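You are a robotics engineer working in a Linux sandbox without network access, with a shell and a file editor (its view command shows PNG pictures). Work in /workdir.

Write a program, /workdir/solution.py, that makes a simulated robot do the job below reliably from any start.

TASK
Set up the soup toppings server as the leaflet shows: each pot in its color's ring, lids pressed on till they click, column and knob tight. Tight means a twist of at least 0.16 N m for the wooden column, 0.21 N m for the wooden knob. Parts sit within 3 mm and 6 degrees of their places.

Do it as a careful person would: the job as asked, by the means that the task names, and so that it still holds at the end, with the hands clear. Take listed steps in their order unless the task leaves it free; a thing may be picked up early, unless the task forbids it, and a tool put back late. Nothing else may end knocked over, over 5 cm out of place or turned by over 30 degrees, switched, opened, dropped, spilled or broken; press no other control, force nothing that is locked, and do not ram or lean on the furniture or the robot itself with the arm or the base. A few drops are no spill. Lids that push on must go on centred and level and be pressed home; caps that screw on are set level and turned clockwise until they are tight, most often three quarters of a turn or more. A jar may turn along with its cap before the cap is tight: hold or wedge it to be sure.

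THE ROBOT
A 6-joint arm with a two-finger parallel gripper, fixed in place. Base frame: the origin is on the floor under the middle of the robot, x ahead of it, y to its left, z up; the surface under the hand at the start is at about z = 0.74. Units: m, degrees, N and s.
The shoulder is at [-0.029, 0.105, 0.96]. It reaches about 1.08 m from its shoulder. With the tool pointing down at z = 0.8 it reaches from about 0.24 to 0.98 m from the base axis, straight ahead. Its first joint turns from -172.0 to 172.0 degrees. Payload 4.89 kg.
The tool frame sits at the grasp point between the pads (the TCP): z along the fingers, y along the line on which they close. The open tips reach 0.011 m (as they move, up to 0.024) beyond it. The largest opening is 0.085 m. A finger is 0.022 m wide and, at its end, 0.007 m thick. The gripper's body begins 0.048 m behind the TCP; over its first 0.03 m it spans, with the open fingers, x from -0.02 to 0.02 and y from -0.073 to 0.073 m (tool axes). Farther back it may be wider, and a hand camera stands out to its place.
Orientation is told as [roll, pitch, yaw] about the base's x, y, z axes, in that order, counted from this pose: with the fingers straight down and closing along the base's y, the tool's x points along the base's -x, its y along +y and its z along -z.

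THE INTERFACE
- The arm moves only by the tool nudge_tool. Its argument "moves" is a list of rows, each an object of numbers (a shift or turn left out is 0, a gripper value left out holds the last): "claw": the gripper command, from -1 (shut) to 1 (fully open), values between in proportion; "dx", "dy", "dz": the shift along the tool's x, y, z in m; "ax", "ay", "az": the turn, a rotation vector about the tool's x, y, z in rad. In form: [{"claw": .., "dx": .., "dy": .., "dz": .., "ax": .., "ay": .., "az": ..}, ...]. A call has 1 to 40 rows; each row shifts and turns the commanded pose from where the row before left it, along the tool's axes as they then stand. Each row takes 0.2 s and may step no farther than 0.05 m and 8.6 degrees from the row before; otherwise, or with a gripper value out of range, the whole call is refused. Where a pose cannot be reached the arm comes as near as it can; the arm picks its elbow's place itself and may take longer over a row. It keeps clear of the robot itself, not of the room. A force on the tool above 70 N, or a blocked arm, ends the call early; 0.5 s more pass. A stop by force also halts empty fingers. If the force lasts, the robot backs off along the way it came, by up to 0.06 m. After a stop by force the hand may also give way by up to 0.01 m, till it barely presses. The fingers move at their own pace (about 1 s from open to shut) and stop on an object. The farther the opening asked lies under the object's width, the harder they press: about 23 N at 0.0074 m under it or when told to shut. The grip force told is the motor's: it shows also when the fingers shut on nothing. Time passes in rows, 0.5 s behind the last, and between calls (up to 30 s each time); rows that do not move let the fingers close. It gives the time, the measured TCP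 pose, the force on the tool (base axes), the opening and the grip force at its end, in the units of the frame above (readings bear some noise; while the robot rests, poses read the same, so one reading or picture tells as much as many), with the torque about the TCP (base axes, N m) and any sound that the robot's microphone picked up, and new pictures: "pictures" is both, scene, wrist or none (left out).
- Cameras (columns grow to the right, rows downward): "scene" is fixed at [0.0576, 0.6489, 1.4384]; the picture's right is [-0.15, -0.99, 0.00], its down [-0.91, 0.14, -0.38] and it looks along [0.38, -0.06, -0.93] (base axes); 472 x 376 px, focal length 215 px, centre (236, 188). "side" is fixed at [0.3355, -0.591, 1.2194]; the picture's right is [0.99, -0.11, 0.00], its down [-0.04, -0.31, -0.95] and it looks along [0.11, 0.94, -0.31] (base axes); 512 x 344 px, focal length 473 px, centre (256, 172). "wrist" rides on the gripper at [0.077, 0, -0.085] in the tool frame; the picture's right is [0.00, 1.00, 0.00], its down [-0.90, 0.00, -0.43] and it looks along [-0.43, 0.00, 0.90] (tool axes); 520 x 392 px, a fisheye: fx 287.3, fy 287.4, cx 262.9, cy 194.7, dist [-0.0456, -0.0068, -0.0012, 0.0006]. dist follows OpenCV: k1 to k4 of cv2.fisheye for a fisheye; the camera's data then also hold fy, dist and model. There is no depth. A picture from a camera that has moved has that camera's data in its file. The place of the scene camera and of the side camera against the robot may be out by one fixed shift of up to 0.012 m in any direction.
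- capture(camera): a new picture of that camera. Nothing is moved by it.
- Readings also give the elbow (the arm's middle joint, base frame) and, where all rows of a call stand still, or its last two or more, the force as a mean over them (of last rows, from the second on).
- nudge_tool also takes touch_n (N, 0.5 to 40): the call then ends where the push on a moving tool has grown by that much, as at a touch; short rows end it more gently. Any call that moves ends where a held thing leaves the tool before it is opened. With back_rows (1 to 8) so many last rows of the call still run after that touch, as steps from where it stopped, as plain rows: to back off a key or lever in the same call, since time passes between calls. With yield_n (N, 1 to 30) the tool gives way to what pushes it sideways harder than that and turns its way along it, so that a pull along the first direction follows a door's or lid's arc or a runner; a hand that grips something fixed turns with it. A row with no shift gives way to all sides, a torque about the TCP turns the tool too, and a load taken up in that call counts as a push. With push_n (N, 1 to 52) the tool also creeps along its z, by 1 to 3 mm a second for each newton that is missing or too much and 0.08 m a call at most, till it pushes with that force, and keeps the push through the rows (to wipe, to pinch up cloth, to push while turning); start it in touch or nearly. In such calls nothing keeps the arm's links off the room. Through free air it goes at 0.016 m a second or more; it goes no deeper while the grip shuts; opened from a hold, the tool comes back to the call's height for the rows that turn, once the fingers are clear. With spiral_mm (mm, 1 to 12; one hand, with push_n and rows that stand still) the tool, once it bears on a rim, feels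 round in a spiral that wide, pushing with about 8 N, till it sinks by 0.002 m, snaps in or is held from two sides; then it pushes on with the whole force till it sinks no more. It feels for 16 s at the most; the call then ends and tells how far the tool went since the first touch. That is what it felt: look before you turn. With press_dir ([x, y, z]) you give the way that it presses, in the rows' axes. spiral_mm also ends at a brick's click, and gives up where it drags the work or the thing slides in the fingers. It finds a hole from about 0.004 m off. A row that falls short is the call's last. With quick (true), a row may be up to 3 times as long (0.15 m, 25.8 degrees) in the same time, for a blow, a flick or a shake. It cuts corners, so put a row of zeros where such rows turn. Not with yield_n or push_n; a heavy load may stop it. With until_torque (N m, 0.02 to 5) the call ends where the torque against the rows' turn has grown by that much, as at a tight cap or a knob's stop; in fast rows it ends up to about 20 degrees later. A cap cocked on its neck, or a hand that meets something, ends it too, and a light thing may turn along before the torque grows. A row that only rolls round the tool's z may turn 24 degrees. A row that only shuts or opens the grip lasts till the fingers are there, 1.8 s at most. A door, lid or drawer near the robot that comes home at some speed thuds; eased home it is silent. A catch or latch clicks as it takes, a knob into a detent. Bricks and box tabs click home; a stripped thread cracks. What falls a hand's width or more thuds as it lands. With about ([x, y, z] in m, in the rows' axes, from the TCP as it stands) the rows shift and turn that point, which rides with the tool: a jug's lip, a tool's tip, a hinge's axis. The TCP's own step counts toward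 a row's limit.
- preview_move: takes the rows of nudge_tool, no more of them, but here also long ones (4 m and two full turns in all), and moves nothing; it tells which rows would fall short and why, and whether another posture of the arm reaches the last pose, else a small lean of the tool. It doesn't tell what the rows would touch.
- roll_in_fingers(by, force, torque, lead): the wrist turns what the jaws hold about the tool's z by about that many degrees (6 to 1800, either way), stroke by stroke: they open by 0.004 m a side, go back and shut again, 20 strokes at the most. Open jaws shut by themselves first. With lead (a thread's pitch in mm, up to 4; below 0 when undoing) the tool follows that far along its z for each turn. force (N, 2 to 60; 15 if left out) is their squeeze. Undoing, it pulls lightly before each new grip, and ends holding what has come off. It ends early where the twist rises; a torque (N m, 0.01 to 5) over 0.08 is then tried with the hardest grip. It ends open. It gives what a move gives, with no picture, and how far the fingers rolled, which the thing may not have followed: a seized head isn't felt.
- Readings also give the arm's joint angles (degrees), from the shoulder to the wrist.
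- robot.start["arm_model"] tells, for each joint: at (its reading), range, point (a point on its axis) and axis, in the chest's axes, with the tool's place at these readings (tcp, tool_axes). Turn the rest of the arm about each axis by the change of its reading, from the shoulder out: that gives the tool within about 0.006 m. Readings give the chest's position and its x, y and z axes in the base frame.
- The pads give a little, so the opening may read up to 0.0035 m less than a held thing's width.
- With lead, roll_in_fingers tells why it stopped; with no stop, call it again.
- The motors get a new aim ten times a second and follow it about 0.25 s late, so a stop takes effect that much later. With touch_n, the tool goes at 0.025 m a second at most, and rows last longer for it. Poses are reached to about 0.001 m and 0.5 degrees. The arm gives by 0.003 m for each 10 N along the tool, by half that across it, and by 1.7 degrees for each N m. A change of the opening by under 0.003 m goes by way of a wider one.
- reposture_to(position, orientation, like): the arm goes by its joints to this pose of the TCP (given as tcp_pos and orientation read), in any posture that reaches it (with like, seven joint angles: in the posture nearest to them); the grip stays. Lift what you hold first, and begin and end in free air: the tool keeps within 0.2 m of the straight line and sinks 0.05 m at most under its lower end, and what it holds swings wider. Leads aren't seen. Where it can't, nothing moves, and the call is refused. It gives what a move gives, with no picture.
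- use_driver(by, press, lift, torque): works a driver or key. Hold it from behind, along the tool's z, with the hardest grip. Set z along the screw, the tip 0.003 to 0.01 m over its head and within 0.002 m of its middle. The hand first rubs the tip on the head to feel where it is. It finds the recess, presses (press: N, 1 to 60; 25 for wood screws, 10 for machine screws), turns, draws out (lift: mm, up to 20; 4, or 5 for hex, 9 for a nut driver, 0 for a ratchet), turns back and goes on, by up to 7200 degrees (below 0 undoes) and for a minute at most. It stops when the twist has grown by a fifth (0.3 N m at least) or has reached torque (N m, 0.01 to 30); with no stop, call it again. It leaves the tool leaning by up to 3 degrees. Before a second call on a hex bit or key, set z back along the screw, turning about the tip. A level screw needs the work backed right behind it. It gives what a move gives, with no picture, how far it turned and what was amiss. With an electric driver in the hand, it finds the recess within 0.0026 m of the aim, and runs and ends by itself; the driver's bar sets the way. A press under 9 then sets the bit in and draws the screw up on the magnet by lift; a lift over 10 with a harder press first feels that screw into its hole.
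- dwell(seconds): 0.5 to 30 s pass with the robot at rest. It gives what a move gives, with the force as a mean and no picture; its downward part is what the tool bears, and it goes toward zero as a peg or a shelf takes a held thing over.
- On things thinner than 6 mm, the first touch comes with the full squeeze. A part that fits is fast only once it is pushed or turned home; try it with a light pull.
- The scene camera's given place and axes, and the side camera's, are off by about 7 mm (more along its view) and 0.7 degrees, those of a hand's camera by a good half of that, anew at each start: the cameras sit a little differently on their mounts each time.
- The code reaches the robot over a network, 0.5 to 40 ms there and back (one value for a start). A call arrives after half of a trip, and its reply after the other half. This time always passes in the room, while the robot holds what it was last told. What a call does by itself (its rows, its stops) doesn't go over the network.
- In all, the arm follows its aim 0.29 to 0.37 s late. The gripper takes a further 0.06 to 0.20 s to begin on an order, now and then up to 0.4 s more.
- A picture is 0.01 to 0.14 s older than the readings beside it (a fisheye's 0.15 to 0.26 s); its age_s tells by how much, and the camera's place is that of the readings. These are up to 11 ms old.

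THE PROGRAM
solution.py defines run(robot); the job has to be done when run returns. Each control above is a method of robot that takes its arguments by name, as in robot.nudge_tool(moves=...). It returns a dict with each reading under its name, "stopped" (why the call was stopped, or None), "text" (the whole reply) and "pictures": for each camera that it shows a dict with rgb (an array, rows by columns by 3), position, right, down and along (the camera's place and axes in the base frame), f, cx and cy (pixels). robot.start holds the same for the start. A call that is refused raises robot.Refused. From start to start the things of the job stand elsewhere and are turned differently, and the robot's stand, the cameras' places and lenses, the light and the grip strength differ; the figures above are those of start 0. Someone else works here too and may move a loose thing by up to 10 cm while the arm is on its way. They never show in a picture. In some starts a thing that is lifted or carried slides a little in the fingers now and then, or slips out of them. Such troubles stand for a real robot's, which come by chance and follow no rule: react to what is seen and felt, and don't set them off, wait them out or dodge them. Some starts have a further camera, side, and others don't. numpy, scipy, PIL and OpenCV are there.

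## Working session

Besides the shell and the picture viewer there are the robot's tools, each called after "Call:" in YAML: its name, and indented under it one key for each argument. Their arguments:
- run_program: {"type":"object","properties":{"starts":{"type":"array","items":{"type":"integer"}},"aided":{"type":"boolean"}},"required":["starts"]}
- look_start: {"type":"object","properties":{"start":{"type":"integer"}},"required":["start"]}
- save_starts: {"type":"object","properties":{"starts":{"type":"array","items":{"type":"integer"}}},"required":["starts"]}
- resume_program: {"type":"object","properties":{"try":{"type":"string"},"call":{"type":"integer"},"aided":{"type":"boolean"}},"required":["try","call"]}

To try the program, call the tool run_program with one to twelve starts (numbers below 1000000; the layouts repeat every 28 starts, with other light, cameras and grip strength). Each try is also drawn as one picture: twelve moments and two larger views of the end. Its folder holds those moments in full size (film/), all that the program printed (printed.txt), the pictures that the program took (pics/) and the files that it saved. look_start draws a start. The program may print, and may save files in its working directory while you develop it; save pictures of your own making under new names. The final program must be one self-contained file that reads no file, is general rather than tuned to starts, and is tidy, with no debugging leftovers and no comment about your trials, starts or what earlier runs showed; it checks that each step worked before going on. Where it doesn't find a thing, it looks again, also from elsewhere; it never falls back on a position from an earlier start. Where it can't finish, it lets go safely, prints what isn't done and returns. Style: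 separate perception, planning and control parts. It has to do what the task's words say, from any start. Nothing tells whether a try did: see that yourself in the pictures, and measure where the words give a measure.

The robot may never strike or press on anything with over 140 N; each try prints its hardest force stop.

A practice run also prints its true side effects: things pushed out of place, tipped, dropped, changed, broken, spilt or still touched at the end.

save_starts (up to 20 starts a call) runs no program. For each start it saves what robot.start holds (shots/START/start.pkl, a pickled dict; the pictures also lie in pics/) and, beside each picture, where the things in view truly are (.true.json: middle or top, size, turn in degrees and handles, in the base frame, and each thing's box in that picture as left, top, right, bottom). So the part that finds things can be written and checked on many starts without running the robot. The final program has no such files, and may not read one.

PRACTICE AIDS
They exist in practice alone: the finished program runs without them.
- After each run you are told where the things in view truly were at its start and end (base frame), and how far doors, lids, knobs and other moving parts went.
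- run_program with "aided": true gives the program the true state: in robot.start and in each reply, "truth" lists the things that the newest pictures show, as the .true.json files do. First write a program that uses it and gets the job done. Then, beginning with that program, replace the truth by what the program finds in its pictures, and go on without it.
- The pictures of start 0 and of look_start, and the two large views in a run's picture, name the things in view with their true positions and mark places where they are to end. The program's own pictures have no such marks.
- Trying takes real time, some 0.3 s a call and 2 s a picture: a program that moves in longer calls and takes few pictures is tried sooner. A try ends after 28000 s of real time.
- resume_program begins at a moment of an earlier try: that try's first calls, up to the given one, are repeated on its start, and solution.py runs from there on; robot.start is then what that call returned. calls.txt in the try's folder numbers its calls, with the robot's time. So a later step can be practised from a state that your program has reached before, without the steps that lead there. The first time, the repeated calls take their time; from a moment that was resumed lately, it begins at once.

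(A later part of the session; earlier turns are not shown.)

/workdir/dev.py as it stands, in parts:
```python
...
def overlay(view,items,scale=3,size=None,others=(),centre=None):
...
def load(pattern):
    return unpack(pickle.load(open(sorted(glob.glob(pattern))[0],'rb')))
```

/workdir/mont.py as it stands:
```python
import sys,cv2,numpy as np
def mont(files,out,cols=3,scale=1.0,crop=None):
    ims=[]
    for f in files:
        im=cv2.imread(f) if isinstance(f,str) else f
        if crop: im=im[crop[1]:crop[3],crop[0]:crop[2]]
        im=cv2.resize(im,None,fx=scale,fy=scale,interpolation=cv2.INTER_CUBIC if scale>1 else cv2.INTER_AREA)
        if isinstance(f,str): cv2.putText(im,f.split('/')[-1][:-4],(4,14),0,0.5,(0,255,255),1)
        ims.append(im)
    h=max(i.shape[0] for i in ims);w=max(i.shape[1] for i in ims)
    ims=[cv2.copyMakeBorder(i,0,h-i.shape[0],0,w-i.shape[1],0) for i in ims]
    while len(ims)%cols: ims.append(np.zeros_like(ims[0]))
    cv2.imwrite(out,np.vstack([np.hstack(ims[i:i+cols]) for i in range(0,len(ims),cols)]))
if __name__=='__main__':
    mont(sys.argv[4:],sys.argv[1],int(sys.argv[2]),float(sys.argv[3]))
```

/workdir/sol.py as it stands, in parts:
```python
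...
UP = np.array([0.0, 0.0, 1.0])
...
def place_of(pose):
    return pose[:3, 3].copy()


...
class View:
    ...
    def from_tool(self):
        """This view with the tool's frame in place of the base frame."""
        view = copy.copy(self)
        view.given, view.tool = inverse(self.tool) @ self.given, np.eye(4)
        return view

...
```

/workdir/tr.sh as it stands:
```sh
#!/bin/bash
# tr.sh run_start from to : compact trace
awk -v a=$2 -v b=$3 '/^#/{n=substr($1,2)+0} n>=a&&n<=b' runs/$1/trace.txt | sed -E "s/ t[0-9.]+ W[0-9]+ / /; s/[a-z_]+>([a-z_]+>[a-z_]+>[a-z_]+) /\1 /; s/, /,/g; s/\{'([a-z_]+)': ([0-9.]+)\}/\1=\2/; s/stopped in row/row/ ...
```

```bash
cd /workdir && ./tr.sh 015_start7 36 137
```

```text
#36 look_from>travel [0.7007,0.4159,0.9568] [-0.2,-0.1,-179.9] F[0.1,-0.1,1.0] T[0.02,0.0,0.02] w0.0602 
#37 inspect>look_from>view [0.7004,0.4162,0.9569] [-0.1,-0.1,-179.9] F[-0.24,-0.12,-0.13] T[-0.01,0.02,-0.02] w0.0602 PIC 
#38 look_from>travel [0.7014,0.3471,0.9175] [-0.2,-0.1,-179.9] F[-0.2,0.2,0.1] T[0.01,0.0,-0.03] w0.0602 
#39 inspect>look_from>view [0.7015,0.3471,0.9174] [-0.1,-0.1,-179.9] F[-0.06,0.05,0.04] T[-0.02,0.0,0.0] w0.0602 PIC 
 >> EXAMINE column [0.7 0.3465 0.747 ] [ 0.4 -0. 0.7] t0 m0.70
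 >> GRIP column cost 0.0 pitch 0 open 0.038 turn 70
#40 grasp>travel [0.7001,0.3463,0.9171] [-0.1,-0.1,-179.9] F[-0.5,0.8,-0.7] T[0.02,0.01,-0.01] w0.0385 
#41 take>grasp touch_n=3 [0.6996,0.3465,0.8528] [0.5,0.3,-179.9] F[-0.2,0.7,0.9] T[0.02,0.02,0.01] w0.0385 
#42 grasp>settle touch_n=4 [0.7004,0.3465,0.8473] [-0.3,-0.1,180.0] F[0.1,0.3,0.8] T[-0.01,-0.01,0.01] w0.0385 
#43 take>grasp>set_opening [0.7004,0.3465,0.8473] [-0.3,-0.1,180.0] F[-0.03,-0.14,-0.16] T[-0.01,0.01,0.01] w0.0241 
#44 take>lift [0.7005,0.3457,0.8824] [-0.3,-0.1,180.0] F[-0.3,-0.9,-0.3] T[0.04,0.0,-0.02] w0.0241 
#45 look_from>travel [0.4129,0.5065,0.916] [0.1,0.1,-153.6] F[0.1,-0.5,0.0] T[0.01,0.0,0.01] w0.0241 
#46 look_from>travel [0.4124,0.505,0.8965] [0.2,0.1,-153.6] F[0.7,0.2,-0.6] T[-0.01,-0.02,0.02] w0.0241 
#47 hover>look_from>view [0.4124,0.505,0.8966] [0.2,0.1,-153.6] F[0.42,-0.1,-0.56] T[0.02,0.01,0.0] w0.0241 PIC 
 >> HOLD column [ 0.7 0. -0.5] 0.0 m0.52
 >> SERVER [ 0.2 -0.1 -0. ] 0.0 0.7
#48 aim_at>settle touch_n=5 [0.4118,0.5054,0.8731] [-0.1,-0.3,-153.1] F[0.7,0.4,-1.3] T[-0.03,-0.02,0.03] w0.0241 
#49 aim_at>settle>slide touch_n=5 [0.4117,0.5053,0.8731] [-0.1,-0.3,-153.1] F[0.2,0.8,-0.4] T[0.02,-0.03,0.0] w0.0241 
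#50 aim_at>settle>slide touch_n=5 [0.4117,0.5053,0.8731] [-0.1,-0.3,-153.1] F[1.0,-0.7,0.5] T[0.0,-0.01,0.01] w0.0241 
#51 aim_at>settle>slide touch_n=5 [0.4129,0.5052,0.874] [-0.1,-0.3,-153.1] F[-0.4,0.1,-0.8] T[-0.02,0.0,0.03] w0.0241 
#52 aim_at>settle>slide touch_n=5 [0.4128,0.5052,0.874] [-0.1,-0.3,-153.1] F[0.6,-0.1,0.2] T[0.01,-0.03,0.0] w0.0241 
#53 aim_at>settle>slide touch_n=5 [0.4115,0.5043,0.8737] [-0.1,-0.3,-153.1] F[0.0,-0.5,-0.6] T[0.01,0.02,-0.03] w0.0241 
#54 aim_at>settle>slide touch_n=5 [0.4128,0.5054,0.8738] [-0.1,-0.3,-153.1] F[-0.4,-0.5,0.3] T[0.0,0.03,-0.04] w0.0241 
#55 set_in>insert>force seconds=0.8 [0.4127,0.5053,0.8738] [-0.1,-0.3,-153.1] F[0.17,0.0,-0.35] T[0.03,0.02,-0.04] w0.0241 
#56 insert>sink>slide touch_n=3.0 [0.413,0.5054,0.8658] [-0.1,-0.3,-153.1] F[-0.2,0.1,0.3] T[-0.03,-0.03,0.01] w0.0241 row 6: touch 
#57 set_in>screw_down>roll until_torque=0.1 [0.4126,0.5052,0.8648] [-0.1,0.2,-123.6] F[0.4,2.6,-3.2] T[0.01,-0.01,0.02] w0.0241 
#58 screw_down>regrip>set_opening [0.4126,0.5053,0.8649] [-0.1,0.2,-123.5] F[-0.05,0.03,-0.33] T[0.0,-0.01,0.0] w0.038 
#59 screw_down>regrip>roll [0.4121,0.5055,0.8663] [-0.1,-0.4,-159.9] F[0.2,-0.7,0.7] T[-0.03,0.03,-0.01] w0.038 
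#60 regrip>settle [0.4119,0.5053,0.8643] [-0.3,0.3,-160.0] F[0.1,-0.5,1.4] T[0.0,0.01,-0.01] w0.038 
#61 screw_down>regrip>twist seconds=0.5 [0.4119,0.5053,0.8642] [-0.3,0.3,-160.0] F[0.07,0.21,0.07] T[0.01,0.02,0.0] w0.038 
#62 screw_down>regrip>set_opening [0.412,0.505,0.8643] [-0.2,0.3,-160.0] F[0.45,-0.47,0.0] T[-0.01,-0.01,0.01] w0.0248 
#63 set_in>screw_down>slide [0.412,0.505,0.8643] [-0.2,0.3,-160.0] F[0.1,-1.6,3.0] T[-0.04,-0.03,0.04] w0.0248 
#64 set_in>screw_down>roll until_torque=0.1 [0.4123,0.5049,0.8633] [0.0,0.1,-120.8] F[-0.1,1.1,0.1] T[-0.03,0.0,-0.01] w0.0248 
#65 screw_down>regrip>set_opening [0.4123,0.5049,0.8634] [0.0,0.1,-120.7] F[-0.05,0.14,-0.1] T[0.0,-0.04,0.0] w0.0386 
#66 screw_down>regrip>roll [0.4129,0.5052,0.8633] [-0.2,0.1,-159.9] F[-0.3,-0.3,-0.1] T[-0.01,-0.03,0.05] w0.0386 
#67 regrip>settle [0.4118,0.5054,0.8631] [-0.2,0.1,-160.1] F[0.4,-0.6,0.5] T[-0.02,0.02,0.02] w0.0386 
#68 regrip>settle>slide [0.4119,0.5044,0.8645] [-0.2,0.1,-160.1] F[-0.4,-0.3,0.0] T[0.0,0.01,-0.03] w0.0386 
#69 regrip>settle>slide [0.413,0.5051,0.8644] [-0.2,0.1,-160.1] F[-0.5,-0.2,-0.7] T[-0.01,-0.02,0.0] w0.0386 
#70 regrip>settle>slide [0.4122,0.5055,0.8633] [-0.2,0.1,-160.1] F[0.9,-0.2,-1.6] T[-0.02,-0.04,-0.03] w0.0386 
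#71 screw_down>regrip>twist seconds=0.5 [0.4122,0.5055,0.8633] [-0.2,0.1,-160.1] F[-0.07,-0.15,-0.02] T[-0.01,-0.01,-0.05] w0.0386 
#72 screw_down>regrip>set_opening [0.4122,0.5053,0.8632] [0.3,-0.2,-160.1] F[-0.08,-0.65,-0.13] T[-0.01,0.0,0.0] w0.0247 
#73 set_in>screw_down>slide [0.4122,0.5053,0.8632] [0.3,-0.2,-160.1] F[-0.1,-1.8,2.6] T[-0.01,0.02,0.0] w0.0247 
#74 set_in>screw_down>roll until_torque=0.1 [0.4121,0.505,0.8623] [0.0,-0.2,-120.9] F[0.1,-0.3,-0.1] T[0.05,0.24,-0.01] w0.0247 
#75 screw_down>regrip>set_opening [0.4121,0.505,0.8624] [0.1,-0.2,-120.8] F[0.12,0.06,-0.15] T[0.01,0.02,-0.01] w0.0386 
#76 screw_down>regrip>roll [0.4122,0.505,0.8623] [0.0,0.1,-159.7] F[0.3,-0.2,0.7] T[0.01,-0.02,-0.01] w0.0386 
#77 regrip>settle [0.4124,0.5051,0.8631] [0.0,0.1,-159.9] F[-0.5,0.4,-0.8] T[-0.04,-0.01,0.0] w0.0386 
#78 screw_down>regrip>twist seconds=0.5 [0.4124,0.505,0.8631] [0.0,0.1,-159.9] F[0.05,-0.15,-0.26] T[-0.02,0.0,-0.02] w0.0386 
#79 screw_down>regrip>set_opening [0.4123,0.5051,0.8632] [0.0,0.1,-159.9] F[0.12,0.21,0.21] T[0.01,0.05,-0.02] w0.0243 
#80 set_in>screw_down>slide [0.4124,0.5051,0.8632] [0.0,0.1,-160.0] F[0.3,0.1,3.2] T[-0.03,0.02,-0.02] w0.0243 
#81 set_in>screw_down>roll until_torque=0.1 [0.4125,0.5054,0.8625] [0.1,-0.3,-120.9] F[-0.1,-3.1,3.6] T[-0.04,-0.03,0.01] w0.0243 
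#82 screw_down>regrip>set_opening [0.4125,0.5053,0.8625] [0.1,-0.3,-121.1] F[-0.04,-0.42,0.12] T[-0.03,0.0,-0.01] w0.038 
#83 screw_down>regrip>roll [0.4124,0.5046,0.8624] [0.1,-0.1,-159.4] F[0.1,0.2,-0.7] T[0.01,0.02,-0.02] w0.038 
#84 regrip>settle [0.4127,0.5054,0.8624] [0.1,-0.1,-160.0] F[-0.5,-0.5,-1.2] T[-0.03,-0.02,0.05] w0.038 
#85 screw_down>regrip>twist seconds=0.5 [0.4127,0.5054,0.8625] [0.1,-0.1,-160.0] F[-0.12,-0.24,0.38] T[-0.02,0.03,0.02] w0.038 
#86 screw_down>regrip>set_opening [0.4128,0.5053,0.8625] [0.1,-0.1,-160.0] F[-0.06,-0.22,0.1] T[-0.02,-0.01,0.02] w0.0242 
#87 set_in>screw_down>slide [0.4128,0.5053,0.8625] [0.1,-0.1,-160.0] F[-1.0,-0.4,2.1] T[0.02,0.02,0.04] w0.0242 
#88 set_in>screw_down>roll until_torque=0.1 [0.4121,0.5047,0.8621] [0.0,0.1,65.7] F[1.1,-0.5,-0.4] T[0.03,0.07,-0.28] w0.0242 row 8: the torque grew by the amount asked 
#89 tighten>regrip>set_opening [0.4121,0.5047,0.8621] [0.0,0.1,66.6] F[0.22,-0.22,0.16] T[-0.03,-0.01,-0.02] w0.0381 
#90 tighten>regrip>roll [0.4121,0.5046,0.8631] [0.0,0.1,59.8] F[0.3,1.1,-0.2] T[0.01,0.01,-0.01] w0.0381 
#91 regrip>settle [0.4123,0.5061,0.8608] [0.0,0.1,59.8] F[-1.0,-1.0,0.1] T[-0.01,-0.03,-0.03] w0.0381 
#92 regrip>settle>slide [0.4123,0.5061,0.8609] [0.0,0.1,59.8] F[-0.2,0.2,1.2] T[0.01,-0.02,0.02] w0.0381 
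#93 regrip>settle>slide [0.4124,0.5048,0.8621] [0.0,0.1,59.8] F[-0.6,-0.2,0.2] T[-0.03,-0.03,0.01] w0.0381 
#94 tighten>regrip>twist seconds=0.5 [0.4124,0.5048,0.862] [0.0,0.1,59.8] F[-0.12,0.09,-0.08] T[-0.02,-0.01,-0.02] w0.0381 
#95 tighten>regrip>set_opening [0.4124,0.5048,0.8621] [0.0,0.1,60.3] F[-0.11,0.44,0.16] T[0.0,-0.01,-0.04] w0.0245 
#96 screw_down>tighten>roll until_torque=0.16 [0.4124,0.5048,0.8621] [0.0,0.1,59.7] F[-0.4,0.9,0.2] T[-0.02,0.0,-0.12] w0.0245 row 2: the torque grew by the amount asked 
#97 screw_down>tighten>roll [0.4123,0.5048,0.8621] [0.0,0.1,58.1] F[0.4,0.3,-0.2] T[0.02,-0.03,0.3] w0.0245 
#98 screw_down>tighten>twist seconds=0.5 [0.4124,0.5048,0.8621] [0.0,0.1,58.1] F[0.4,-0.06,0.01] T[-0.01,-0.02,0.24] w0.0245 
#99 screw_down>tighten>twist seconds=0.5 [0.4123,0.5048,0.8621] [0.0,0.1,58.1] F[-0.12,-0.14,0.24] T[-0.03,0.0,0.3] w0.0245 
#100 screw_down>tighten>twist seconds=0.5 [0.4123,0.5048,0.8621] [0.0,0.1,58.1] F[0.11,-0.2,-0.01] T[0.01,0.01,0.21] w0.0245 
#101 screw_down>tighten>twist seconds=0.5 [0.4123,0.5048,0.8621] [0.0,0.1,58.0] F[-0.02,0.12,-0.01] T[0.0,0.0,0.2] w0.0245 
 >> TIGHT column 0.255 -0.005
#102 set_in>let_go>set_opening [0.4124,0.5048,0.8621] [0.0,0.1,57.5] F[-0.04,-0.11,-0.12] T[0.02,0.02,0.03] w0.0312 
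#103 let_go>withdraw [0.4119,0.505,0.933] [0.0,0.1,57.5] F[-0.2,-0.3,-0.5] T[-0.01,0.0,0.01] w0.0312 
#104 install>check_seated>view [0.4119,0.5051,0.9329] [0.0,0.1,57.5] F[-0.04,-0.11,-0.11] T[0.02,-0.03,-0.01] w0.0312 PIC 
 >> SEATED column [-0.1 0.1 0.1] 0.0 0.7
 >> Done: the column.
 >> GRIP dish cost 7.2 pitch 38 open 0.016 turn 60
#105 look_from>travel [0.5198,0.5699,0.9323] [-38.2,0.1,50.2] F[-0.4,-0.6,0.0] T[0.01,-0.03,0.02] w0.0158 
#106 look_from>travel [0.5185,0.5686,0.8198] [-38.0,-0.2,50.0] F[0.5,0.4,-0.4] T[-0.01,-0.02,0.0] w0.0158 
#107 inspect>look_from>view [0.5186,0.5686,0.82] [-37.9,-0.2,50.0] F[-0.08,0.21,-0.21] T[-0.02,0.0,0.0] w0.0158 PIC 
#108 look_from>travel [0.5814,0.5184,0.8317] [-38.0,-0.2,50.0] F[-0.2,-0.5,0.0] T[0.01,-0.02,-0.01] w0.0595 
#109 inspect>look_from>view [0.5815,0.5183,0.8315] [-38.0,-0.2,50.0] F[-0.04,0.15,0.07] T[-0.03,0.01,-0.02] w0.0595 PIC 
 >> EXAMINE dish [0.654 0.456 0.7477] [-0.5 0.2 -0.1] t0 m0.37
 >> GRIP dish cost 7.2 pitch 38 open 0.016 turn 60
#110 grasp>travel [0.5795,0.5183,0.8336] [-38.1,0.2,50.0] F[-0.2,0.8,-0.1] T[0.01,-0.01,-0.02] w0.0156 
#111 take>grasp touch_n=3 [0.6099,0.4908,0.7815] [-37.8,-0.1,50.0] F[0.0,0.1,0.7] T[0.0,0.01,0.0] w0.0156 
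#112 grasp>settle touch_n=4 [0.613,0.4907,0.7774] [-38.1,0.3,50.0] F[0.4,0.1,0.5] T[-0.01,0.0,0.05] w0.0156 
#113 take>grasp>set_opening [0.6132,0.4903,0.7778] [-38.3,0.3,50.0] F[0.33,-0.15,1.3] T[-0.06,-0.09,0.0] w0.0047 
#114 take>lift [0.614,0.4899,0.8126] [-38.0,0.3,50.0] F[-0.1,-0.3,-0.8] T[0.04,0.01,-0.01] w0.0047 
#115 look_from>travel [0.6129,0.4899,0.9384] [-38.0,0.3,50.0] F[0.3,-0.3,-1.3] T[0.06,0.05,0.01] w0.0047 
#116 look_from>travel [0.365,0.525,0.9363] [-37.8,-0.1,66.5] F[-0.5,-0.5,-0.3] T[0.0,0.04,-0.02] w0.0047 
#117 hover>look_from>view [0.3653,0.5249,0.9363] [-37.8,-0.1,66.5] F[-0.42,0.08,-1.03] T[0.03,0.05,-0.01] w0.0047 PIC 
 >> HOLD dish [0.1 0. 0.8] 0.0 m0.29
 >> SERVER [ 0.5 -0.2 0. ] 0.02 0.56
#118 aim_at>settle touch_n=5 [0.362,0.5284,0.9161] [-38.3,-0.2,67.0] F[-0.9,-0.7,-1.4] T[0.01,0.03,-0.01] w0.0047 
#119 aim_at>settle>slide touch_n=5 [0.3629,0.5272,0.9155] [-38.2,-0.2,67.0] F[-0.2,0.3,-1.0] T[0.04,0.07,-0.01] w0.0047 
#120 aim_at>settle>slide touch_n=5 [0.3629,0.5272,0.9163] [-38.2,-0.2,67.0] F[0.1,-0.2,-1.3] T[0.0,0.09,-0.01] w0.0047 
#121 aim_at>settle>slide touch_n=5 [0.363,0.5263,0.9163] [-38.2,-0.2,67.0] F[0.3,0.1,-1.5] T[-0.02,0.05,-0.04] w0.0047 
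#122 set_in>insert>force seconds=0.8 [0.363,0.5263,0.9163] [-38.2,-0.2,67.0] F[0.01,-0.1,-0.86] T[0.05,0.07,0.0] w0.0047 
#123 insert>sink>slide touch_n=3.0 [0.3627,0.5261,0.9057] [-38.4,-0.2,67.0] F[2.7,-0.3,-1.6] T[0.01,-0.07,0.03] w0.0047 row 8: touch 
#124 set_in>insert>force seconds=0.8 [0.3627,0.5261,0.9057] [-38.4,-0.2,67.0] F[2.82,-1.22,-0.96] T[0.01,-0.1,0.01] w0.0047 
#125 set_in>insert>slide [0.3633,0.5269,0.9055] [-38.4,-0.1,66.8] F[0.4,-0.9,-1.0] T[-0.06,-0.01,-0.09] w0.0047 
#126 insert>sink>slide touch_n=3.0 [0.3634,0.5266,0.8975] [-38.5,-0.2,66.9] F[-0.8,0.1,-0.8] T[-0.02,-0.01,-0.01] w0.0047 row 6: touch 
#127 set_in>let_go>set_opening [0.3635,0.5266,0.8976] [-38.0,-0.1,66.9] F[0.12,0.14,0.04] T[0.02,0.0,-0.01] w0.0118 
#128 let_go>withdraw [0.3236,0.5422,0.9521] [-38.0,-0.1,66.9] F[-0.3,0.0,0.4] T[0.03,-0.01,0.01] w0.0118 
#129 install>check_seated>view [0.3237,0.5422,0.952] [-38.0,-0.1,66.9] F[0.06,-0.1,0.15] T[-0.01,-0.02,0.01] w0.0118 PIC 
 >> SEATED dish [-1.6 0.6 0.7] 0.0 0.22
#130 look_from>travel [0.4126,0.4856,1.0205] [-0.4,-9.8,94.9] F[0.3,0.1,0.8] T[0.02,-0.03,-0.02] w0.0848 
#131 look_at>look_from>view [0.4125,0.4857,1.0205] [-0.4,-9.7,94.9] F[0.09,0.0,-0.11] T[0.03,0.01,0.01] w0.0848 PIC 
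 >> SEATED dish [-0.7 0.6 0.2] 0.0 0.24
#132 look_from>travel [0.3928,0.4996,1.0197] [0.1,-10.0,15.1] F[0.5,-0.2,1.0] T[0.0,0.0,-0.01] w0.0848 
#133 look_at>look_from>view [0.393,0.4996,1.0198] [0.1,-10.0,15.1] F[0.03,-0.03,-0.09] T[0.01,0.04,-0.01] w0.0848 PIC 
 >> SEATED dish [-0.7 0.6 0.3] 0.0 0.24
 >> The dish does not sit right; taking it again.
 >> GRIP dish cost 7.2 pitch 38 open 0.016 turn 60
#134 look_from>travel [0.3734,0.5583,1.027] [-37.9,0.3,36.8] F[-0.3,-0.4,-0.3] T[0.02,-0.02,-0.01] w0.0601 
#135 inspect>look_from>view [0.3736,0.5582,1.0269] [-37.8,0.3,36.8] F[0.0,0.08,0.11] T[0.0,-0.03,0.02] w0.0601 PIC 
#136 look_from>travel [0.3532,0.5838,0.952] [-38.2,0.0,36.8] F[0.0,0.1,-0.4] T[0.02,0.0,0.03] w0.0601 
#137 inspect>look_from>view [0.3533,0.5836,0.9521] [-38.1,0.0,36.8] F[0.26,0.0,-0.15] T[0.03,0.01,0.0] w0.0601 PIC 
 >> EXAMINE dish [0.4117 0.5058 0.8669] NONE
 >> The dish is not where it was; looking for it.
```

```bash
cd /workdir && grep -h -E 'TIGHT|dish' runs/015_start{8,9,2,21}/trace.txt | cut -c1-110 | head -60; python3 - <<'E'
from dev import *
ims=[]
for r,n in (('015_start7','0133'),('015_start9','0167')):
    part,seat,views=load(f'runs/{r}/d{n}_seated.pkl')
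    ims+=[overlay(v,[(part.body,seat)],2,440,centre=place_of(seat)+0.01*UP) for v in views]
mont(ims,'v/a.png',3)
E
```

```text
   >> DETECT dish 1 ['[0.698 0.32  0.748] t0 m0.45']
   >> TIGHT column 0.22 -0.01
   >> GRIP dish cost 7.2 pitch 38 open 0.016 turn 50
   >> EXAMINE dish [0.6982 0.3202 0.7481] [-0.9  0.7  0. ] t0 m0.37
   >> GRIP dish cost 7.2 pitch 38 open 0.016 turn 50
   >> HOLD dish [0.1 0.  1.2] 0.0 m0.29
   >> SEATED dish [-1.7  0.1  1. ] 0.0 0.23
   >> SEATED dish [-0.7 -0.3  0.2] 0.0 0.24
   >> SEATED dish [-0.8 -0.3  0.4] 0.0 0.25
   >> The dish does not sit right; taking it again.
   >> GRIP dish cost 7.2 pitch 38 open 0.016 turn 50
   >> EXAMINE dish [0.4632 0.424  0.8676] NONE
   >> The dish is not where it was; looking for it.
   >> DETECT dish 1 ['[0.664 0.438 0.79 ] t90 m0.43']
   >> GRIP dish None
   >> GRIP dish None
   >> Stopped: the dish cannot be gripped where it is. Not done: the dish, the knob.
   >> DETECT dish 1 ['[0.804 0.534 0.741] t0 m0.43']
   >> TIGHT column 0.254 0.01
   >> GRIP dish cost 7.2 pitch 38 open 0.016 turn 60
   >> EXAMINE dish [0.8044 0.5338 0.7412] [ 0.3  0.2 -1. ] t0 m0.39
   >> GRIP dish cost 7.2 pitch 38 open 0.016 turn 60
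   >> HOLD dish [0.1 0.  0.7] 0.0 m0.32
   >> SEATED dish [ 0.6 -1.9  1.3] 0.0 0.26
   >> SEATED dish [ 0.7 -1.3  1.2] 0.0 0.26
   >> SEATED dish [ 0.4 -0.7  0.7] 0.0 0.25
   >> The dish does not sit right; taking it again.
   >> GRIP dish cost 7.2 pitch 38 open 0.016 turn 60
   >> EXAMINE dish [0.4281 0.5923 0.8679] NONE
   >> The dish is not where it was; looking for it.
   >> DETECT dish 1 []
   >> DETECT dish 1 []
   >> DETECT dish 1 []
   >> DETECT dish 1 []
   >> Stopped: the dish is not to be seen. Not done: the dish, the knob.
   >> DETECT dish 1 ['[0.355 0.253 0.741] t0 m0.44']
   >> TIGHT column 0.263 -0.015
   >> GRIP dish cost 7.3 pitch 38 open 0.016 turn 180
   >> EXAMINE dish [0.355  0.2535 0.7407] [-0.4 -0.7 -0.4] t0 m0.44
   >> GRIP dish cost 7.2 pitch 38 open 0.016 turn 180
   >> HOLD dish [4.2 0.2 1.4] 2.1 m0.30
   >> HOLD dish [-3.9 -0.4  0.6] 1.6 m0.36
   >> SEATED dish [ 0.1 -1.8  0.7] 0.0 0.28
   >> SEATED dish [-0.2 -1.3  0.5] 0.0 0.28
   >> SEATED dish [-0.4 -1.1  0.3] 0.0 0.28
   >> The dish does not sit right; taking it again.
   >> GRIP dish cost 7.2 pitch 38 open 0.016 turn 180
   >> EXAMINE dish [0.5083 0.4853 0.8676] NONE
   >> The dish is not where it was; looking for it.
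   >> DETECT dish 1 ['[0.704 0.497 0.792] t95 m0.41']
   >> GRIP dish None
   >> GRIP dish None
   >> GRIP dish None
   >> GRIP dish None
   >> Stopped: the dish cannot be gripped where it is. Not done: the dish, the knob.
   >> DETECT dish 1 ['[0.767 0.384 0.748] t0 m0.44']
   >> TIGHT column 0.295 -0.005
   >> GRIP dish cost 7.2 pitch 38 open 0.016 turn 60
   >> EXAMINE dish [0.7671 0.3845 0.7479] [-0.3  0.2 -0. ] t0 m0.38
   >> GRIP dish cost 7.2 pitch 38 open 0.016 turn 60
```

View /workdir/v/a.png

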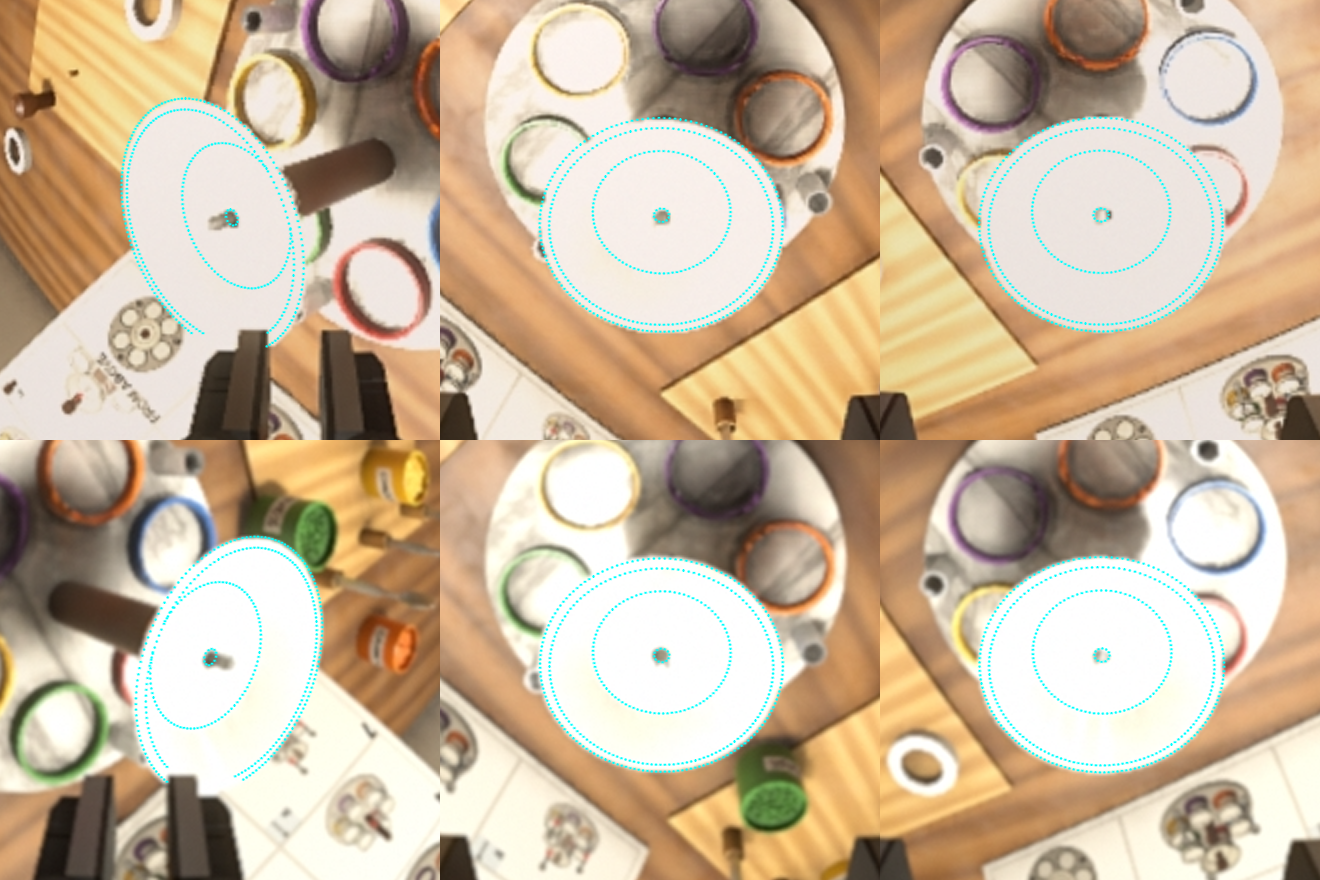

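```bash
cd /workdir && ./tr.sh 015_start12 36 117 | grep -v 'settle>slide' | cut -c1-170 | head -75
```

```text
#36 look_from>travel [0.3394,0.58,0.9182] [15.0,10.0,171.2] F[0.0,1.2,0.2] T[-0.01,0.01,0.02] w0.085 
#37 look_at>look_from>view [0.3394,0.58,0.9181] [15.0,10.0,171.1] F[-0.14,0.35,0.09] T[0.01,0.0,0.01] w0.085 PIC 
 >> DETECT pot 6 ['[-0.062 0.533 0.74 ] t0 m0.70','[0.039 0.58 0.74 ] t0 m0.61','[0.165 0.755 0.747] t0 m0.59','[0.12 0.676 0.748] t0 m0.57','[0.288 0.851 0.74 ] t0 m0.56
 >> DETECT lid 6 ['[0.497 0.09 0.74 ] t0 m0.81','[0.302 0.285 0.74 ] t0 m0.79','[0.151 0.415 0.74 ] t0 m0.78','[0.402 0.33 0.747] t0 m0.77','[0.653 0.172 0.74 ] t0 m0.76'
 >> DETECT dish 1 ['[0.555 0.42 0.748] t0 m0.50']
 >> DETECT column 1 ['[0.629 0.346 0.747] t0 m0.69']
 >> DETECT spoon 3 ['[0.268 0.742 0.748] t0 m0.58','[0.208 0.802 0.748] t0 m0.46','[0.148 0.862 0.749] t0 m0.45']
 >> DETECT knob 1 ['[0.747 0.229 0.74 ] t0 m0.58']
 >> Done: finding the parts.
 >> GRIP spoon cost 0.1 pitch 0 open 0.032 turn 0
#38 look_from>travel [0.2083,0.7332,0.9395] [0.0,-0.2,179.8] F[0.0,0.0,0.3] T[0.0,0.02,0.01] w0.0606 
#39 inspect>look_from>view [0.2086,0.733,0.9395] [0.0,-0.2,179.8] F[0.14,0.13,-0.3] T[-0.01,0.0,-0.02] w0.0606 PIC 
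#40 look_from>travel [0.2085,0.8019,0.9006] [0.1,-0.2,179.8] F[-0.6,0.4,-0.7] T[0.0,-0.01,-0.01] w0.0606 
#41 inspect>look_from>view [0.2087,0.8017,0.9006] [0.0,-0.2,179.8] F[-0.08,-0.23,0.04] T[0.0,-0.05,0.03] w0.0606 PIC 
 >> EXAMINE spoon [0.2082 0.8022 0.7484] [ 0.4 0.1 -0.2] t0 m0.57
 >> GRIP spoon cost 0.1 pitch 0 open 0.032 turn 180
#42 grasp>travel [0.2083,0.8026,0.9006] [-0.3,0.1,150.3] F[0.3,-0.7,-0.2] T[0.01,-0.01,0.03] w0.0323 
#43 take>grasp touch_n=3 [0.2085,0.8025,0.8353] [0.1,-0.1,149.9] F[0.4,0.0,-0.4] T[-0.02,-0.01,-0.03] w0.0323 
#44 grasp>settle touch_n=4 [0.2085,0.8026,0.8309] [0.2,-0.1,149.9] F[-0.2,-0.3,-0.4] T[0.0,0.01,-0.01] w0.0323 
#45 take>grasp>set_opening [0.2086,0.8026,0.8309] [0.1,-0.1,149.9] F[0.15,-0.07,0.19] T[0.01,0.0,0.04] w0.0087 
#46 take>lift [0.2085,0.8024,0.8647] [0.1,-0.1,149.9] F[-0.1,-0.4,0.0] T[0.03,-0.01,0.02] w0.0087 
#47 look_from>travel [0.2776,0.5849,0.898] [0.0,0.2,138.8] F[0.7,-0.7,-1.0] T[-0.01,-0.01,-0.01] w0.0087 
#48 look_from>travel [0.4303,0.5951,0.8994] [0.0,0.1,129.7] F[0.0,-0.5,0.3] T[-0.02,-0.02,0.01] w0.0087 
#49 hover>look_from>view [0.4302,0.595,0.9003] [0.0,0.1,129.8] F[-0.19,-0.13,-0.62] T[0.0,-0.01,0.01] w0.0087 PIC 
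 >> HOLD spoon [-0.7 0.8 0.6] 3.4 m0.62
 >> SERVER [ 0. -0.4 0. ] -0.03 0.66
#50 aim_at>settle touch_n=5 [0.4353,0.5894,0.8746] [-0.4,-3.5,129.8] F[-0.6,0.0,0.1] T[0.03,0.0,0.0] w0.0087 
#52 set_in>insert>force seconds=0.8 [0.4352,0.5894,0.8758] [-0.4,-3.5,129.8] F[0.26,-0.15,-0.17] T[-0.03,-0.05,0.0] w0.0087 
#53 insert>sink>slide touch_n=3.0 [0.4353,0.5898,0.87] [-0.3,-3.5,129.8] F[-0.3,-1.0,-0.5] T[-0.04,0.07,-0.02] w0.0087 row 5: touch 
#54 set_in>insert>force seconds=0.8 [0.4356,0.5893,0.871] [-0.4,-3.6,129.8] F[-0.24,0.06,-0.25] T[0.05,0.0,-0.01] w0.0087 
#55 set_in>insert>slide [0.4356,0.5892,0.871] [-0.4,-3.6,129.8] F[-1.2,-0.2,0.8] T[0.0,0.05,0.0] w0.0087 
#56 insert>sink>slide touch_n=3.0 [0.4352,0.5902,0.8553] [-0.3,-3.6,129.8] F[-1.3,0.7,-0.6] T[0.05,0.09,-0.01] w0.0087 row 10: touch 
#57 set_in>insert>force seconds=0.8 [0.4352,0.5895,0.8562] [-0.3,-3.8,129.8] F[-1.82,1.0,-0.64] T[0.04,0.12,0.01] w0.0087 
#58 set_in>insert>slide [0.4348,0.5906,0.856] [-0.4,-3.4,129.8] F[0.5,0.4,-1.0] T[0.03,0.01,-0.03] w0.0087 
#59 insert>sink>slide touch_n=3.0 [0.4347,0.59,0.8472] [-0.4,-3.8,129.8] F[-0.5,0.8,-2.8] T[0.01,-0.02,-0.03] w0.0087 row 6: touch 
#60 set_in>insert>force seconds=0.8 [0.4346,0.5898,0.8477] [-0.5,-3.8,129.9] F[-1.31,2.26,-1.98] T[0.15,0.1,-0.04] w0.0087 
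#61 set_in>insert>slide [0.4346,0.5901,0.8487] [-0.4,-3.5,129.8] F[-0.9,0.4,-0.4] T[0.05,0.02,0.0] w0.0087 
#62 insert>sink>slide touch_n=3.0 [0.4343,0.5901,0.8451] [-0.4,-3.4,129.8] F[-0.3,0.7,-1.6] T[0.0,-0.04,-0.01] w0.0087 row 4: touch 
#63 set_in>let_go>set_opening [0.4344,0.5902,0.8463] [-0.4,-3.4,129.8] F[-0.09,0.18,-0.78] T[0.02,0.02,0.02] w0.0158 
#64 let_go>withdraw [0.4368,0.588,0.9158] [-0.4,-3.4,129.8] F[-0.1,1.1,0.0] T[0.01,0.02,0.02] w0.0158 
#65 install>check_seated>view [0.4368,0.5881,0.9156] [-0.4,-3.4,129.8] F[-0.33,-0.04,-0.24] T[-0.02,0.0,0.04] w0.0158 PIC 
 >> SEATED spoon [-0.5 0.3 0. ] 0.6 0.63
 >> GRIP spoon cost 0.2 pitch 0 open 0.032 turn 0
#66 look_from>travel [0.1491,0.7897,0.9405] [0.1,-0.1,179.9] F[0.3,0.3,0.3] T[-0.01,-0.01,-0.02] w0.0604 
#67 inspect>look_from>view [0.149,0.7898,0.9405] [0.0,-0.1,179.9] F[0.01,-0.07,-0.2] T[0.04,0.03,-0.01] w0.0604 PIC 
#68 look_from>travel [0.1481,0.8623,0.9013] [0.1,-0.1,-179.6] F[-1.0,-0.5,0.0] T[-0.03,-0.02,-0.01] w0.0604 
#69 inspect>look_from>view [0.1482,0.8623,0.9016] [0.0,-0.1,-179.6] F[0.09,0.37,0.06] T[0.0,-0.01,0.02] w0.0604 PIC 
 >> EXAMINE spoon [0.1481 0.8622 0.7485] [ 0.5 0. -0.4] t0 m0.57
 >> GRIP spoon cost 0.3 pitch 0 open 0.032 turn 180
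#70 grasp>travel [0.1474,0.8627,0.8998] [0.0,-0.1,119.9] F[0.8,-0.1,0.3] T[0.0,0.05,0.06] w0.0325 
#71 take>grasp touch_n=3 [0.1495,0.8615,0.8343] [0.0,-0.1,119.9] F[0.5,-0.3,0.4] T[-0.04,-0.01,0.02] w0.0325 
#72 grasp>settle touch_n=4 [0.1484,0.8632,0.8303] [0.0,0.4,119.9] F[0.9,0.3,0.4] T[0.03,-0.03,-0.02] w0.0325 
#75 take>grasp>set_opening [0.1487,0.863,0.8304] [-0.1,0.4,119.9] F[-0.06,0.03,0.32] T[0.03,-0.01,-0.03] w0.0087 
#76 take>lift [0.1491,0.8619,0.8657] [0.0,0.4,119.9] F[-0.6,0.0,-0.2] T[0.01,-0.02,0.01] w0.0087 
#77 look_from>travel [0.1483,0.8619,0.8971] [0.0,0.4,119.9] F[0.1,-0.3,0.0] T[0.01,-0.02,0.03] w0.0087 
#78 look_from>travel [0.2649,0.5658,0.8966] [0.1,0.0,130.0] F[0.9,0.1,-0.1] T[-0.01,-0.03,-0.02] w0.0087 
#79 hover>look_from>view [0.2647,0.5659,0.8965] [0.1,0.0,130.0] F[0.16,-0.31,-0.2] T[-0.01,0.06,0.02] w0.0087 PIC 
 >> HOLD spoon [-1.4 0.4 0.5] 3.4 m0.59
 >> SERVER [ 0.1 -0.3 -0. ] -0.12 0.68
#80 aim_at>settle touch_n=5 [0.2669,0.5603,0.8756] [-0.3,-3.5,130.0] F[0.3,-0.1,0.2] T[0.0,0.0,0.0] w0.0087 
#87 set_in>insert>force seconds=0.8 [0.2671,0.5602,0.8754] [-0.3,-3.5,130.0] F[-0.33,0.13,-0.06] T[-0.02,0.02,-0.01] w0.0087 
#88 insert>sink>slide touch_n=3.0 [0.2673,0.5606,0.8492] [-0.5,-3.9,130.0] F[0.1,0.4,-1.1] T[0.02,0.02,-0.01] w0.0087 row 16: touch 
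#89 set_in>insert>force seconds=0.8 [0.267,0.5604,0.8495] [-0.5,-3.7,130.0] F[-0.39,2.44,-0.5] T[0.16,0.05,-0.01] w0.0087 
#90 set_in>insert>slide [0.2665,0.5605,0.8502] [-0.6,-3.4,130.0] F[2.0,2.0,-1.4] T[0.11,-0.09,0.01] w0.0087 
#91 insert>sink>slide touch_n=3.0 [0.267,0.5609,0.8454] [-0.4,-3.4,130.0] F[0.2,1.4,-1.1] T[0.01,-0.02,0.0] w0.0087 row 5: touch 
#92 set_in>let_go>set_opening [0.2675,0.5601,0.8464] [-0.4,-3.4,130.0] F[0.02,0.22,-0.13] T[0.0,0.02,0.01] w0.0156 
#93 let_go>withdraw [0.2697,0.5563,0.9175] [-0.4,-3.4,130.0] F[0.6,-1.8,0.2] T[0.03,0.02,0.03] w0.0156 
#94 install>check_seated>view [0.2696,0.5563,0.9173] [-0.4,-3.4,130.0] F[0.1,0.25,0.17] T[0.0,0.0,0.03] w0.0156 PIC 
 >> SEATED spoon [-0.2 0.9 -0. ] 0.8 0.45
 >> GRIP spoon cost 0.2 pitch 0 open 0.032 turn 0
#95 look_from>travel [0.2707,0.5555,0.9409] [-0.4,-3.4,129.9] F[-0.7,-0.8,1.0] T[0.01,-0.02,0.01] w0.0599 
#96 look_from>travel [0.2684,0.6729,0.9391] [0.0,-0.3,179.9] F[-0.6,0.1,-0.5] T[0.01,-0.03,0.0] w0.0599 
#97 inspect>look_from>view [0.2683,0.6729,0.939] [-0.1,-0.3,179.9] F[0.01,-0.62,-0.32] T[0.0,0.04,0.01] w0.0599 PIC 
#98 look_from>travel [0.2662,0.7442,0.9006] [-0.1,0.1,-179.6] F[0.2,-0.4,0.1] T[-0.03,-0.02,0.0] w0.0599 
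#99 inspect>look_from>view [0.2664,0.7441,0.9008] [-0.2,0.1,-179.7] F[0.13,-0.38,-0.19] T[0.0,0.01,0.01] w0.0599 PIC 
```

```bash
cd /workdir && ./tr.sh 015_start10 44 149 | grep -E '>>|sink|insert>slide|opening|stand' | cut -c1-170 | head -48
```

```text
 >> HOLD spoon [-0.4 -0. -0.5] 10.4 m0.63
 >> SERVER [-0. 0.2 0. ] -0.06 0.55
#52 insert>sink>slide touch_n=3.0 [0.3486,0.489,0.8591] [0.0,10.1,51.7] F[-1.2,0.4,-2.2] T[0.04,0.01,0.03] w0.0089 row 10: touch 
#54 set_in>insert>slide [0.3486,0.4889,0.8603] [0.0,10.2,51.7] F[-1.0,-0.3,0.0] T[0.03,-0.04,-0.01] w0.0089 
#55 insert>sink>slide touch_n=3.0 [0.3486,0.489,0.8588] [-0.1,10.1,51.7] F[-0.9,0.1,-2.2] T[0.05,-0.01,0.02] w0.0089 row 3: touch 
#57 set_in>insert>slide [0.3486,0.4891,0.8593] [0.0,10.2,51.7] F[-0.1,-0.4,-0.6] T[0.02,0.01,0.04] w0.0089 
#58 insert>sink>slide touch_n=3.0 [0.3485,0.4891,0.8591] [-0.1,10.1,51.7] F[-0.1,-0.6,-0.7] T[0.01,-0.03,0.0] w0.0089 row 3: touch 
#60 set_in>insert>slide [0.3479,0.489,0.86] [-0.1,10.1,51.7] F[0.4,0.2,-0.1] T[0.01,-0.03,-0.01] w0.0089 
#61 insert>sink>slide touch_n=3.0 [0.3479,0.489,0.8585] [-0.1,10.2,51.7] F[-1.9,-0.4,-2.9] T[0.05,0.04,0.02] w0.0089 row 3: touch 
#63 set_in>insert>slide [0.348,0.489,0.8589] [0.0,10.2,51.7] F[-0.8,-0.4,0.6] T[0.02,0.02,-0.03] w0.0089 
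#64 insert>sink>slide touch_n=3.0 [0.3479,0.4889,0.8585] [-0.1,10.2,51.7] F[0.5,-0.7,-1.6] T[0.04,-0.02,0.0] w0.0089 row 3: touch 
#66 set_in>insert>slide [0.3484,0.4887,0.8592] [-0.2,10.3,51.6] F[0.5,0.7,-1.4] T[0.1,0.01,-0.04] w0.0089 
#67 insert>sink>slide touch_n=3.0 [0.3484,0.4887,0.8581] [-0.3,10.4,51.6] F[-1.3,0.1,-1.4] T[0.04,-0.02,0.01] w0.0089 row 3: touch 
#69 set_in>insert>slide [0.3481,0.4888,0.8593] [-0.3,10.4,51.6] F[-0.1,0.2,-2.3] T[0.04,-0.03,0.02] w0.0089 
#70 insert>sink>slide touch_n=3.0 [0.3481,0.4889,0.8586] [-0.3,10.4,51.6] F[-0.5,-0.7,-0.7] T[0.03,-0.03,0.02] w0.0089 row 3: touch 
 >> HOLD spoon [-8.9 0.7 18.5] 0.3 m0.63
 >> SERVER [-0. 0.2 0. ] -0.05 0.58
#76 insert>sink>slide touch_n=3.0 [0.3454,0.4854,0.8708] [0.1,10.1,51.7] F[-0.1,0.0,0.5] T[-0.01,0.0,0.01] w0.0089 row 14: touch 
#78 set_in>insert>slide [0.3454,0.4853,0.8716] [0.1,10.2,51.7] F[-0.6,-0.7,-0.4] T[-0.01,0.01,0.01] w0.0089 
#79 insert>sink>slide touch_n=3.0 [0.3454,0.4855,0.8709] [0.1,10.2,51.7] F[-0.1,0.4,0.2] T[-0.01,0.03,-0.01] w0.0089 row 3: touch 
#81 set_in>insert>slide [0.3454,0.4855,0.8709] [0.1,10.2,51.7] F[0.2,1.4,0.0] T[-0.03,0.02,-0.02] w0.0089 
#82 insert>sink>slide touch_n=3.0 [0.3454,0.4855,0.8709] [0.1,10.1,51.7] F[0.5,0.0,0.8] T[-0.02,-0.02,0.01] w0.0089 row 3: touch 
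#84 set_in>insert>slide [0.3454,0.4855,0.8709] [0.1,10.2,51.7] F[0.1,-0.1,0.0] T[0.01,0.0,0.05] w0.0089 
#85 insert>sink>slide touch_n=3.0 [0.3455,0.4856,0.8709] [0.0,10.2,51.7] F[0.8,-0.3,0.4] T[-0.02,-0.04,-0.01] w0.0089 row 3: touch 
#87 set_in>insert>slide [0.345,0.4848,0.871] [0.1,10.2,51.7] F[-0.1,-0.7,0.1] T[0.0,0.0,0.01] w0.0089 
#88 insert>sink>slide touch_n=3.0 [0.345,0.4848,0.871] [0.1,10.1,51.7] F[0.0,-0.3,-1.1] T[0.02,-0.01,0.02] w0.0089 row 3: touch 
#90 set_in>insert>slide [0.345,0.4848,0.8709] [0.1,10.2,51.7] F[0.4,0.4,0.2] T[-0.01,0.01,0.02] w0.0089 
#91 insert>sink>slide touch_n=3.0 [0.3452,0.4858,0.8706] [0.1,10.1,51.7] F[-0.2,0.9,0.1] T[0.0,-0.03,0.0] w0.0089 row 3: touch 
#93 set_in>insert>slide [0.3452,0.4858,0.8716] [0.1,10.2,51.7] F[-0.1,-0.6,-0.1] T[-0.01,0.02,0.02] w0.0089 
#94 insert>sink>slide touch_n=3.0 [0.3455,0.4858,0.8708] [0.1,10.1,51.7] F[0.7,-0.5,-0.1] T[0.0,0.01,0.04] w0.0089 row 3: touch 
 >> HOLD spoon [-0.6 0. 0.4] 0.0 m0.64
 >> SERVER [-0.1 0. 0. ] -0.1 0.57
#101 insert>sink>slide touch_n=3.0 [0.3455,0.484,0.8711] [-0.3,9.9,51.6] F[0.0,0.1,0.8] T[-0.03,0.01,0.02] w0.0089 row 14: touch 
#103 set_in>insert>slide [0.3456,0.4838,0.872] [-0.2,9.9,51.6] F[-0.3,-0.4,-0.4] T[-0.02,-0.02,0.04] w0.0089 
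#104 insert>sink>slide touch_n=3.0 [0.3456,0.4839,0.871] [-0.2,9.8,51.6] F[0.2,0.4,0.0] T[0.05,0.0,-0.04] w0.0089 row 3: touch 
#106 set_in>insert>slide [0.3456,0.4838,0.8709] [-0.2,9.9,51.6] F[-0.7,-0.2,0.5] T[0.02,0.04,0.04] w0.0089 
#107 insert>sink>slide touch_n=3.0 [0.3456,0.4838,0.8709] [-0.2,9.8,51.6] F[1.0,1.1,-0.9] T[0.02,0.0,0.02] w0.0089 row 3: touch 
#109 set_in>insert>slide [0.3456,0.4838,0.8709] [-0.2,9.9,51.6] F[-0.2,0.1,-0.4] T[0.0,0.01,0.0] w0.0089 
#110 insert>sink>slide touch_n=3.0 [0.3458,0.4831,0.8713] [-0.2,9.8,51.6] F[0.8,-0.1,0.4] T[-0.01,0.03,0.01] w0.0089 row 3: touch 
#112 set_in>insert>slide [0.3458,0.4832,0.8713] [-0.2,9.9,51.6] F[0.8,0.2,-0.2] T[-0.04,0.03,0.01] w0.0089 
#113 insert>sink>slide touch_n=3.0 [0.3459,0.4833,0.8713] [-0.2,9.8,51.6] F[-0.2,0.0,-0.3] T[0.05,0.0,0.01] w0.0089 row 3: touch 
#115 set_in>insert>slide [0.3459,0.4831,0.8719] [-0.2,9.9,51.6] F[0.2,0.5,-0.3] T[0.03,0.0,0.01] w0.0089 
#116 insert>sink>slide touch_n=3.0 [0.3458,0.4833,0.8711] [-0.2,9.8,51.6] F[0.1,0.6,0.3] T[0.0,0.0,0.01] w0.0089 row 3: touch 
#118 set_in>insert>slide [0.3458,0.4841,0.871] [-0.2,9.9,51.6] F[-0.5,-0.2,-0.5] T[0.02,-0.02,0.02] w0.0089 
#119 insert>sink>slide touch_n=3.0 [0.3459,0.4842,0.871] [-0.2,9.8,51.6] F[-0.1,0.8,0.0] T[0.01,0.0,0.0] w0.0089 row 3: touch 
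 >> HOLD spoon [ 6.2 -0.3 3.4] 5.7 m0.64
 >> SERVER [-0.1 0.2 0. ] -0.07 0.57
#126 insert>sink>slide touch_n=3.0 [0.3435,0.483,0.8711] [-0.1,4.6,52.1] F[-0.2,-0.6,-0.1] T[0.05,0.02,0.02] w0.0089 row 16: touch 
```

```bash
cd /workdir && python3 - <<'E'
from dev import *
ims=[]
for f in sorted(glob.glob('runs/015_start10/d*_hold.pkl'))[:3]+sorted(glob.glob('runs/015_start12/d*_hold.pkl'))[:3]:
    part,hold,view=load(f); v=view.from_tool()
    im=overlay(v,[(part.body,hold)],2,440,centre=(0,0,0.0)); cv2.putText(im,f[9:22],(4,14),0,0.5,(0,255,255),1); ims.append(im)
mont(ims,'v/a.png',3)
E
```

```text
(no output)
```

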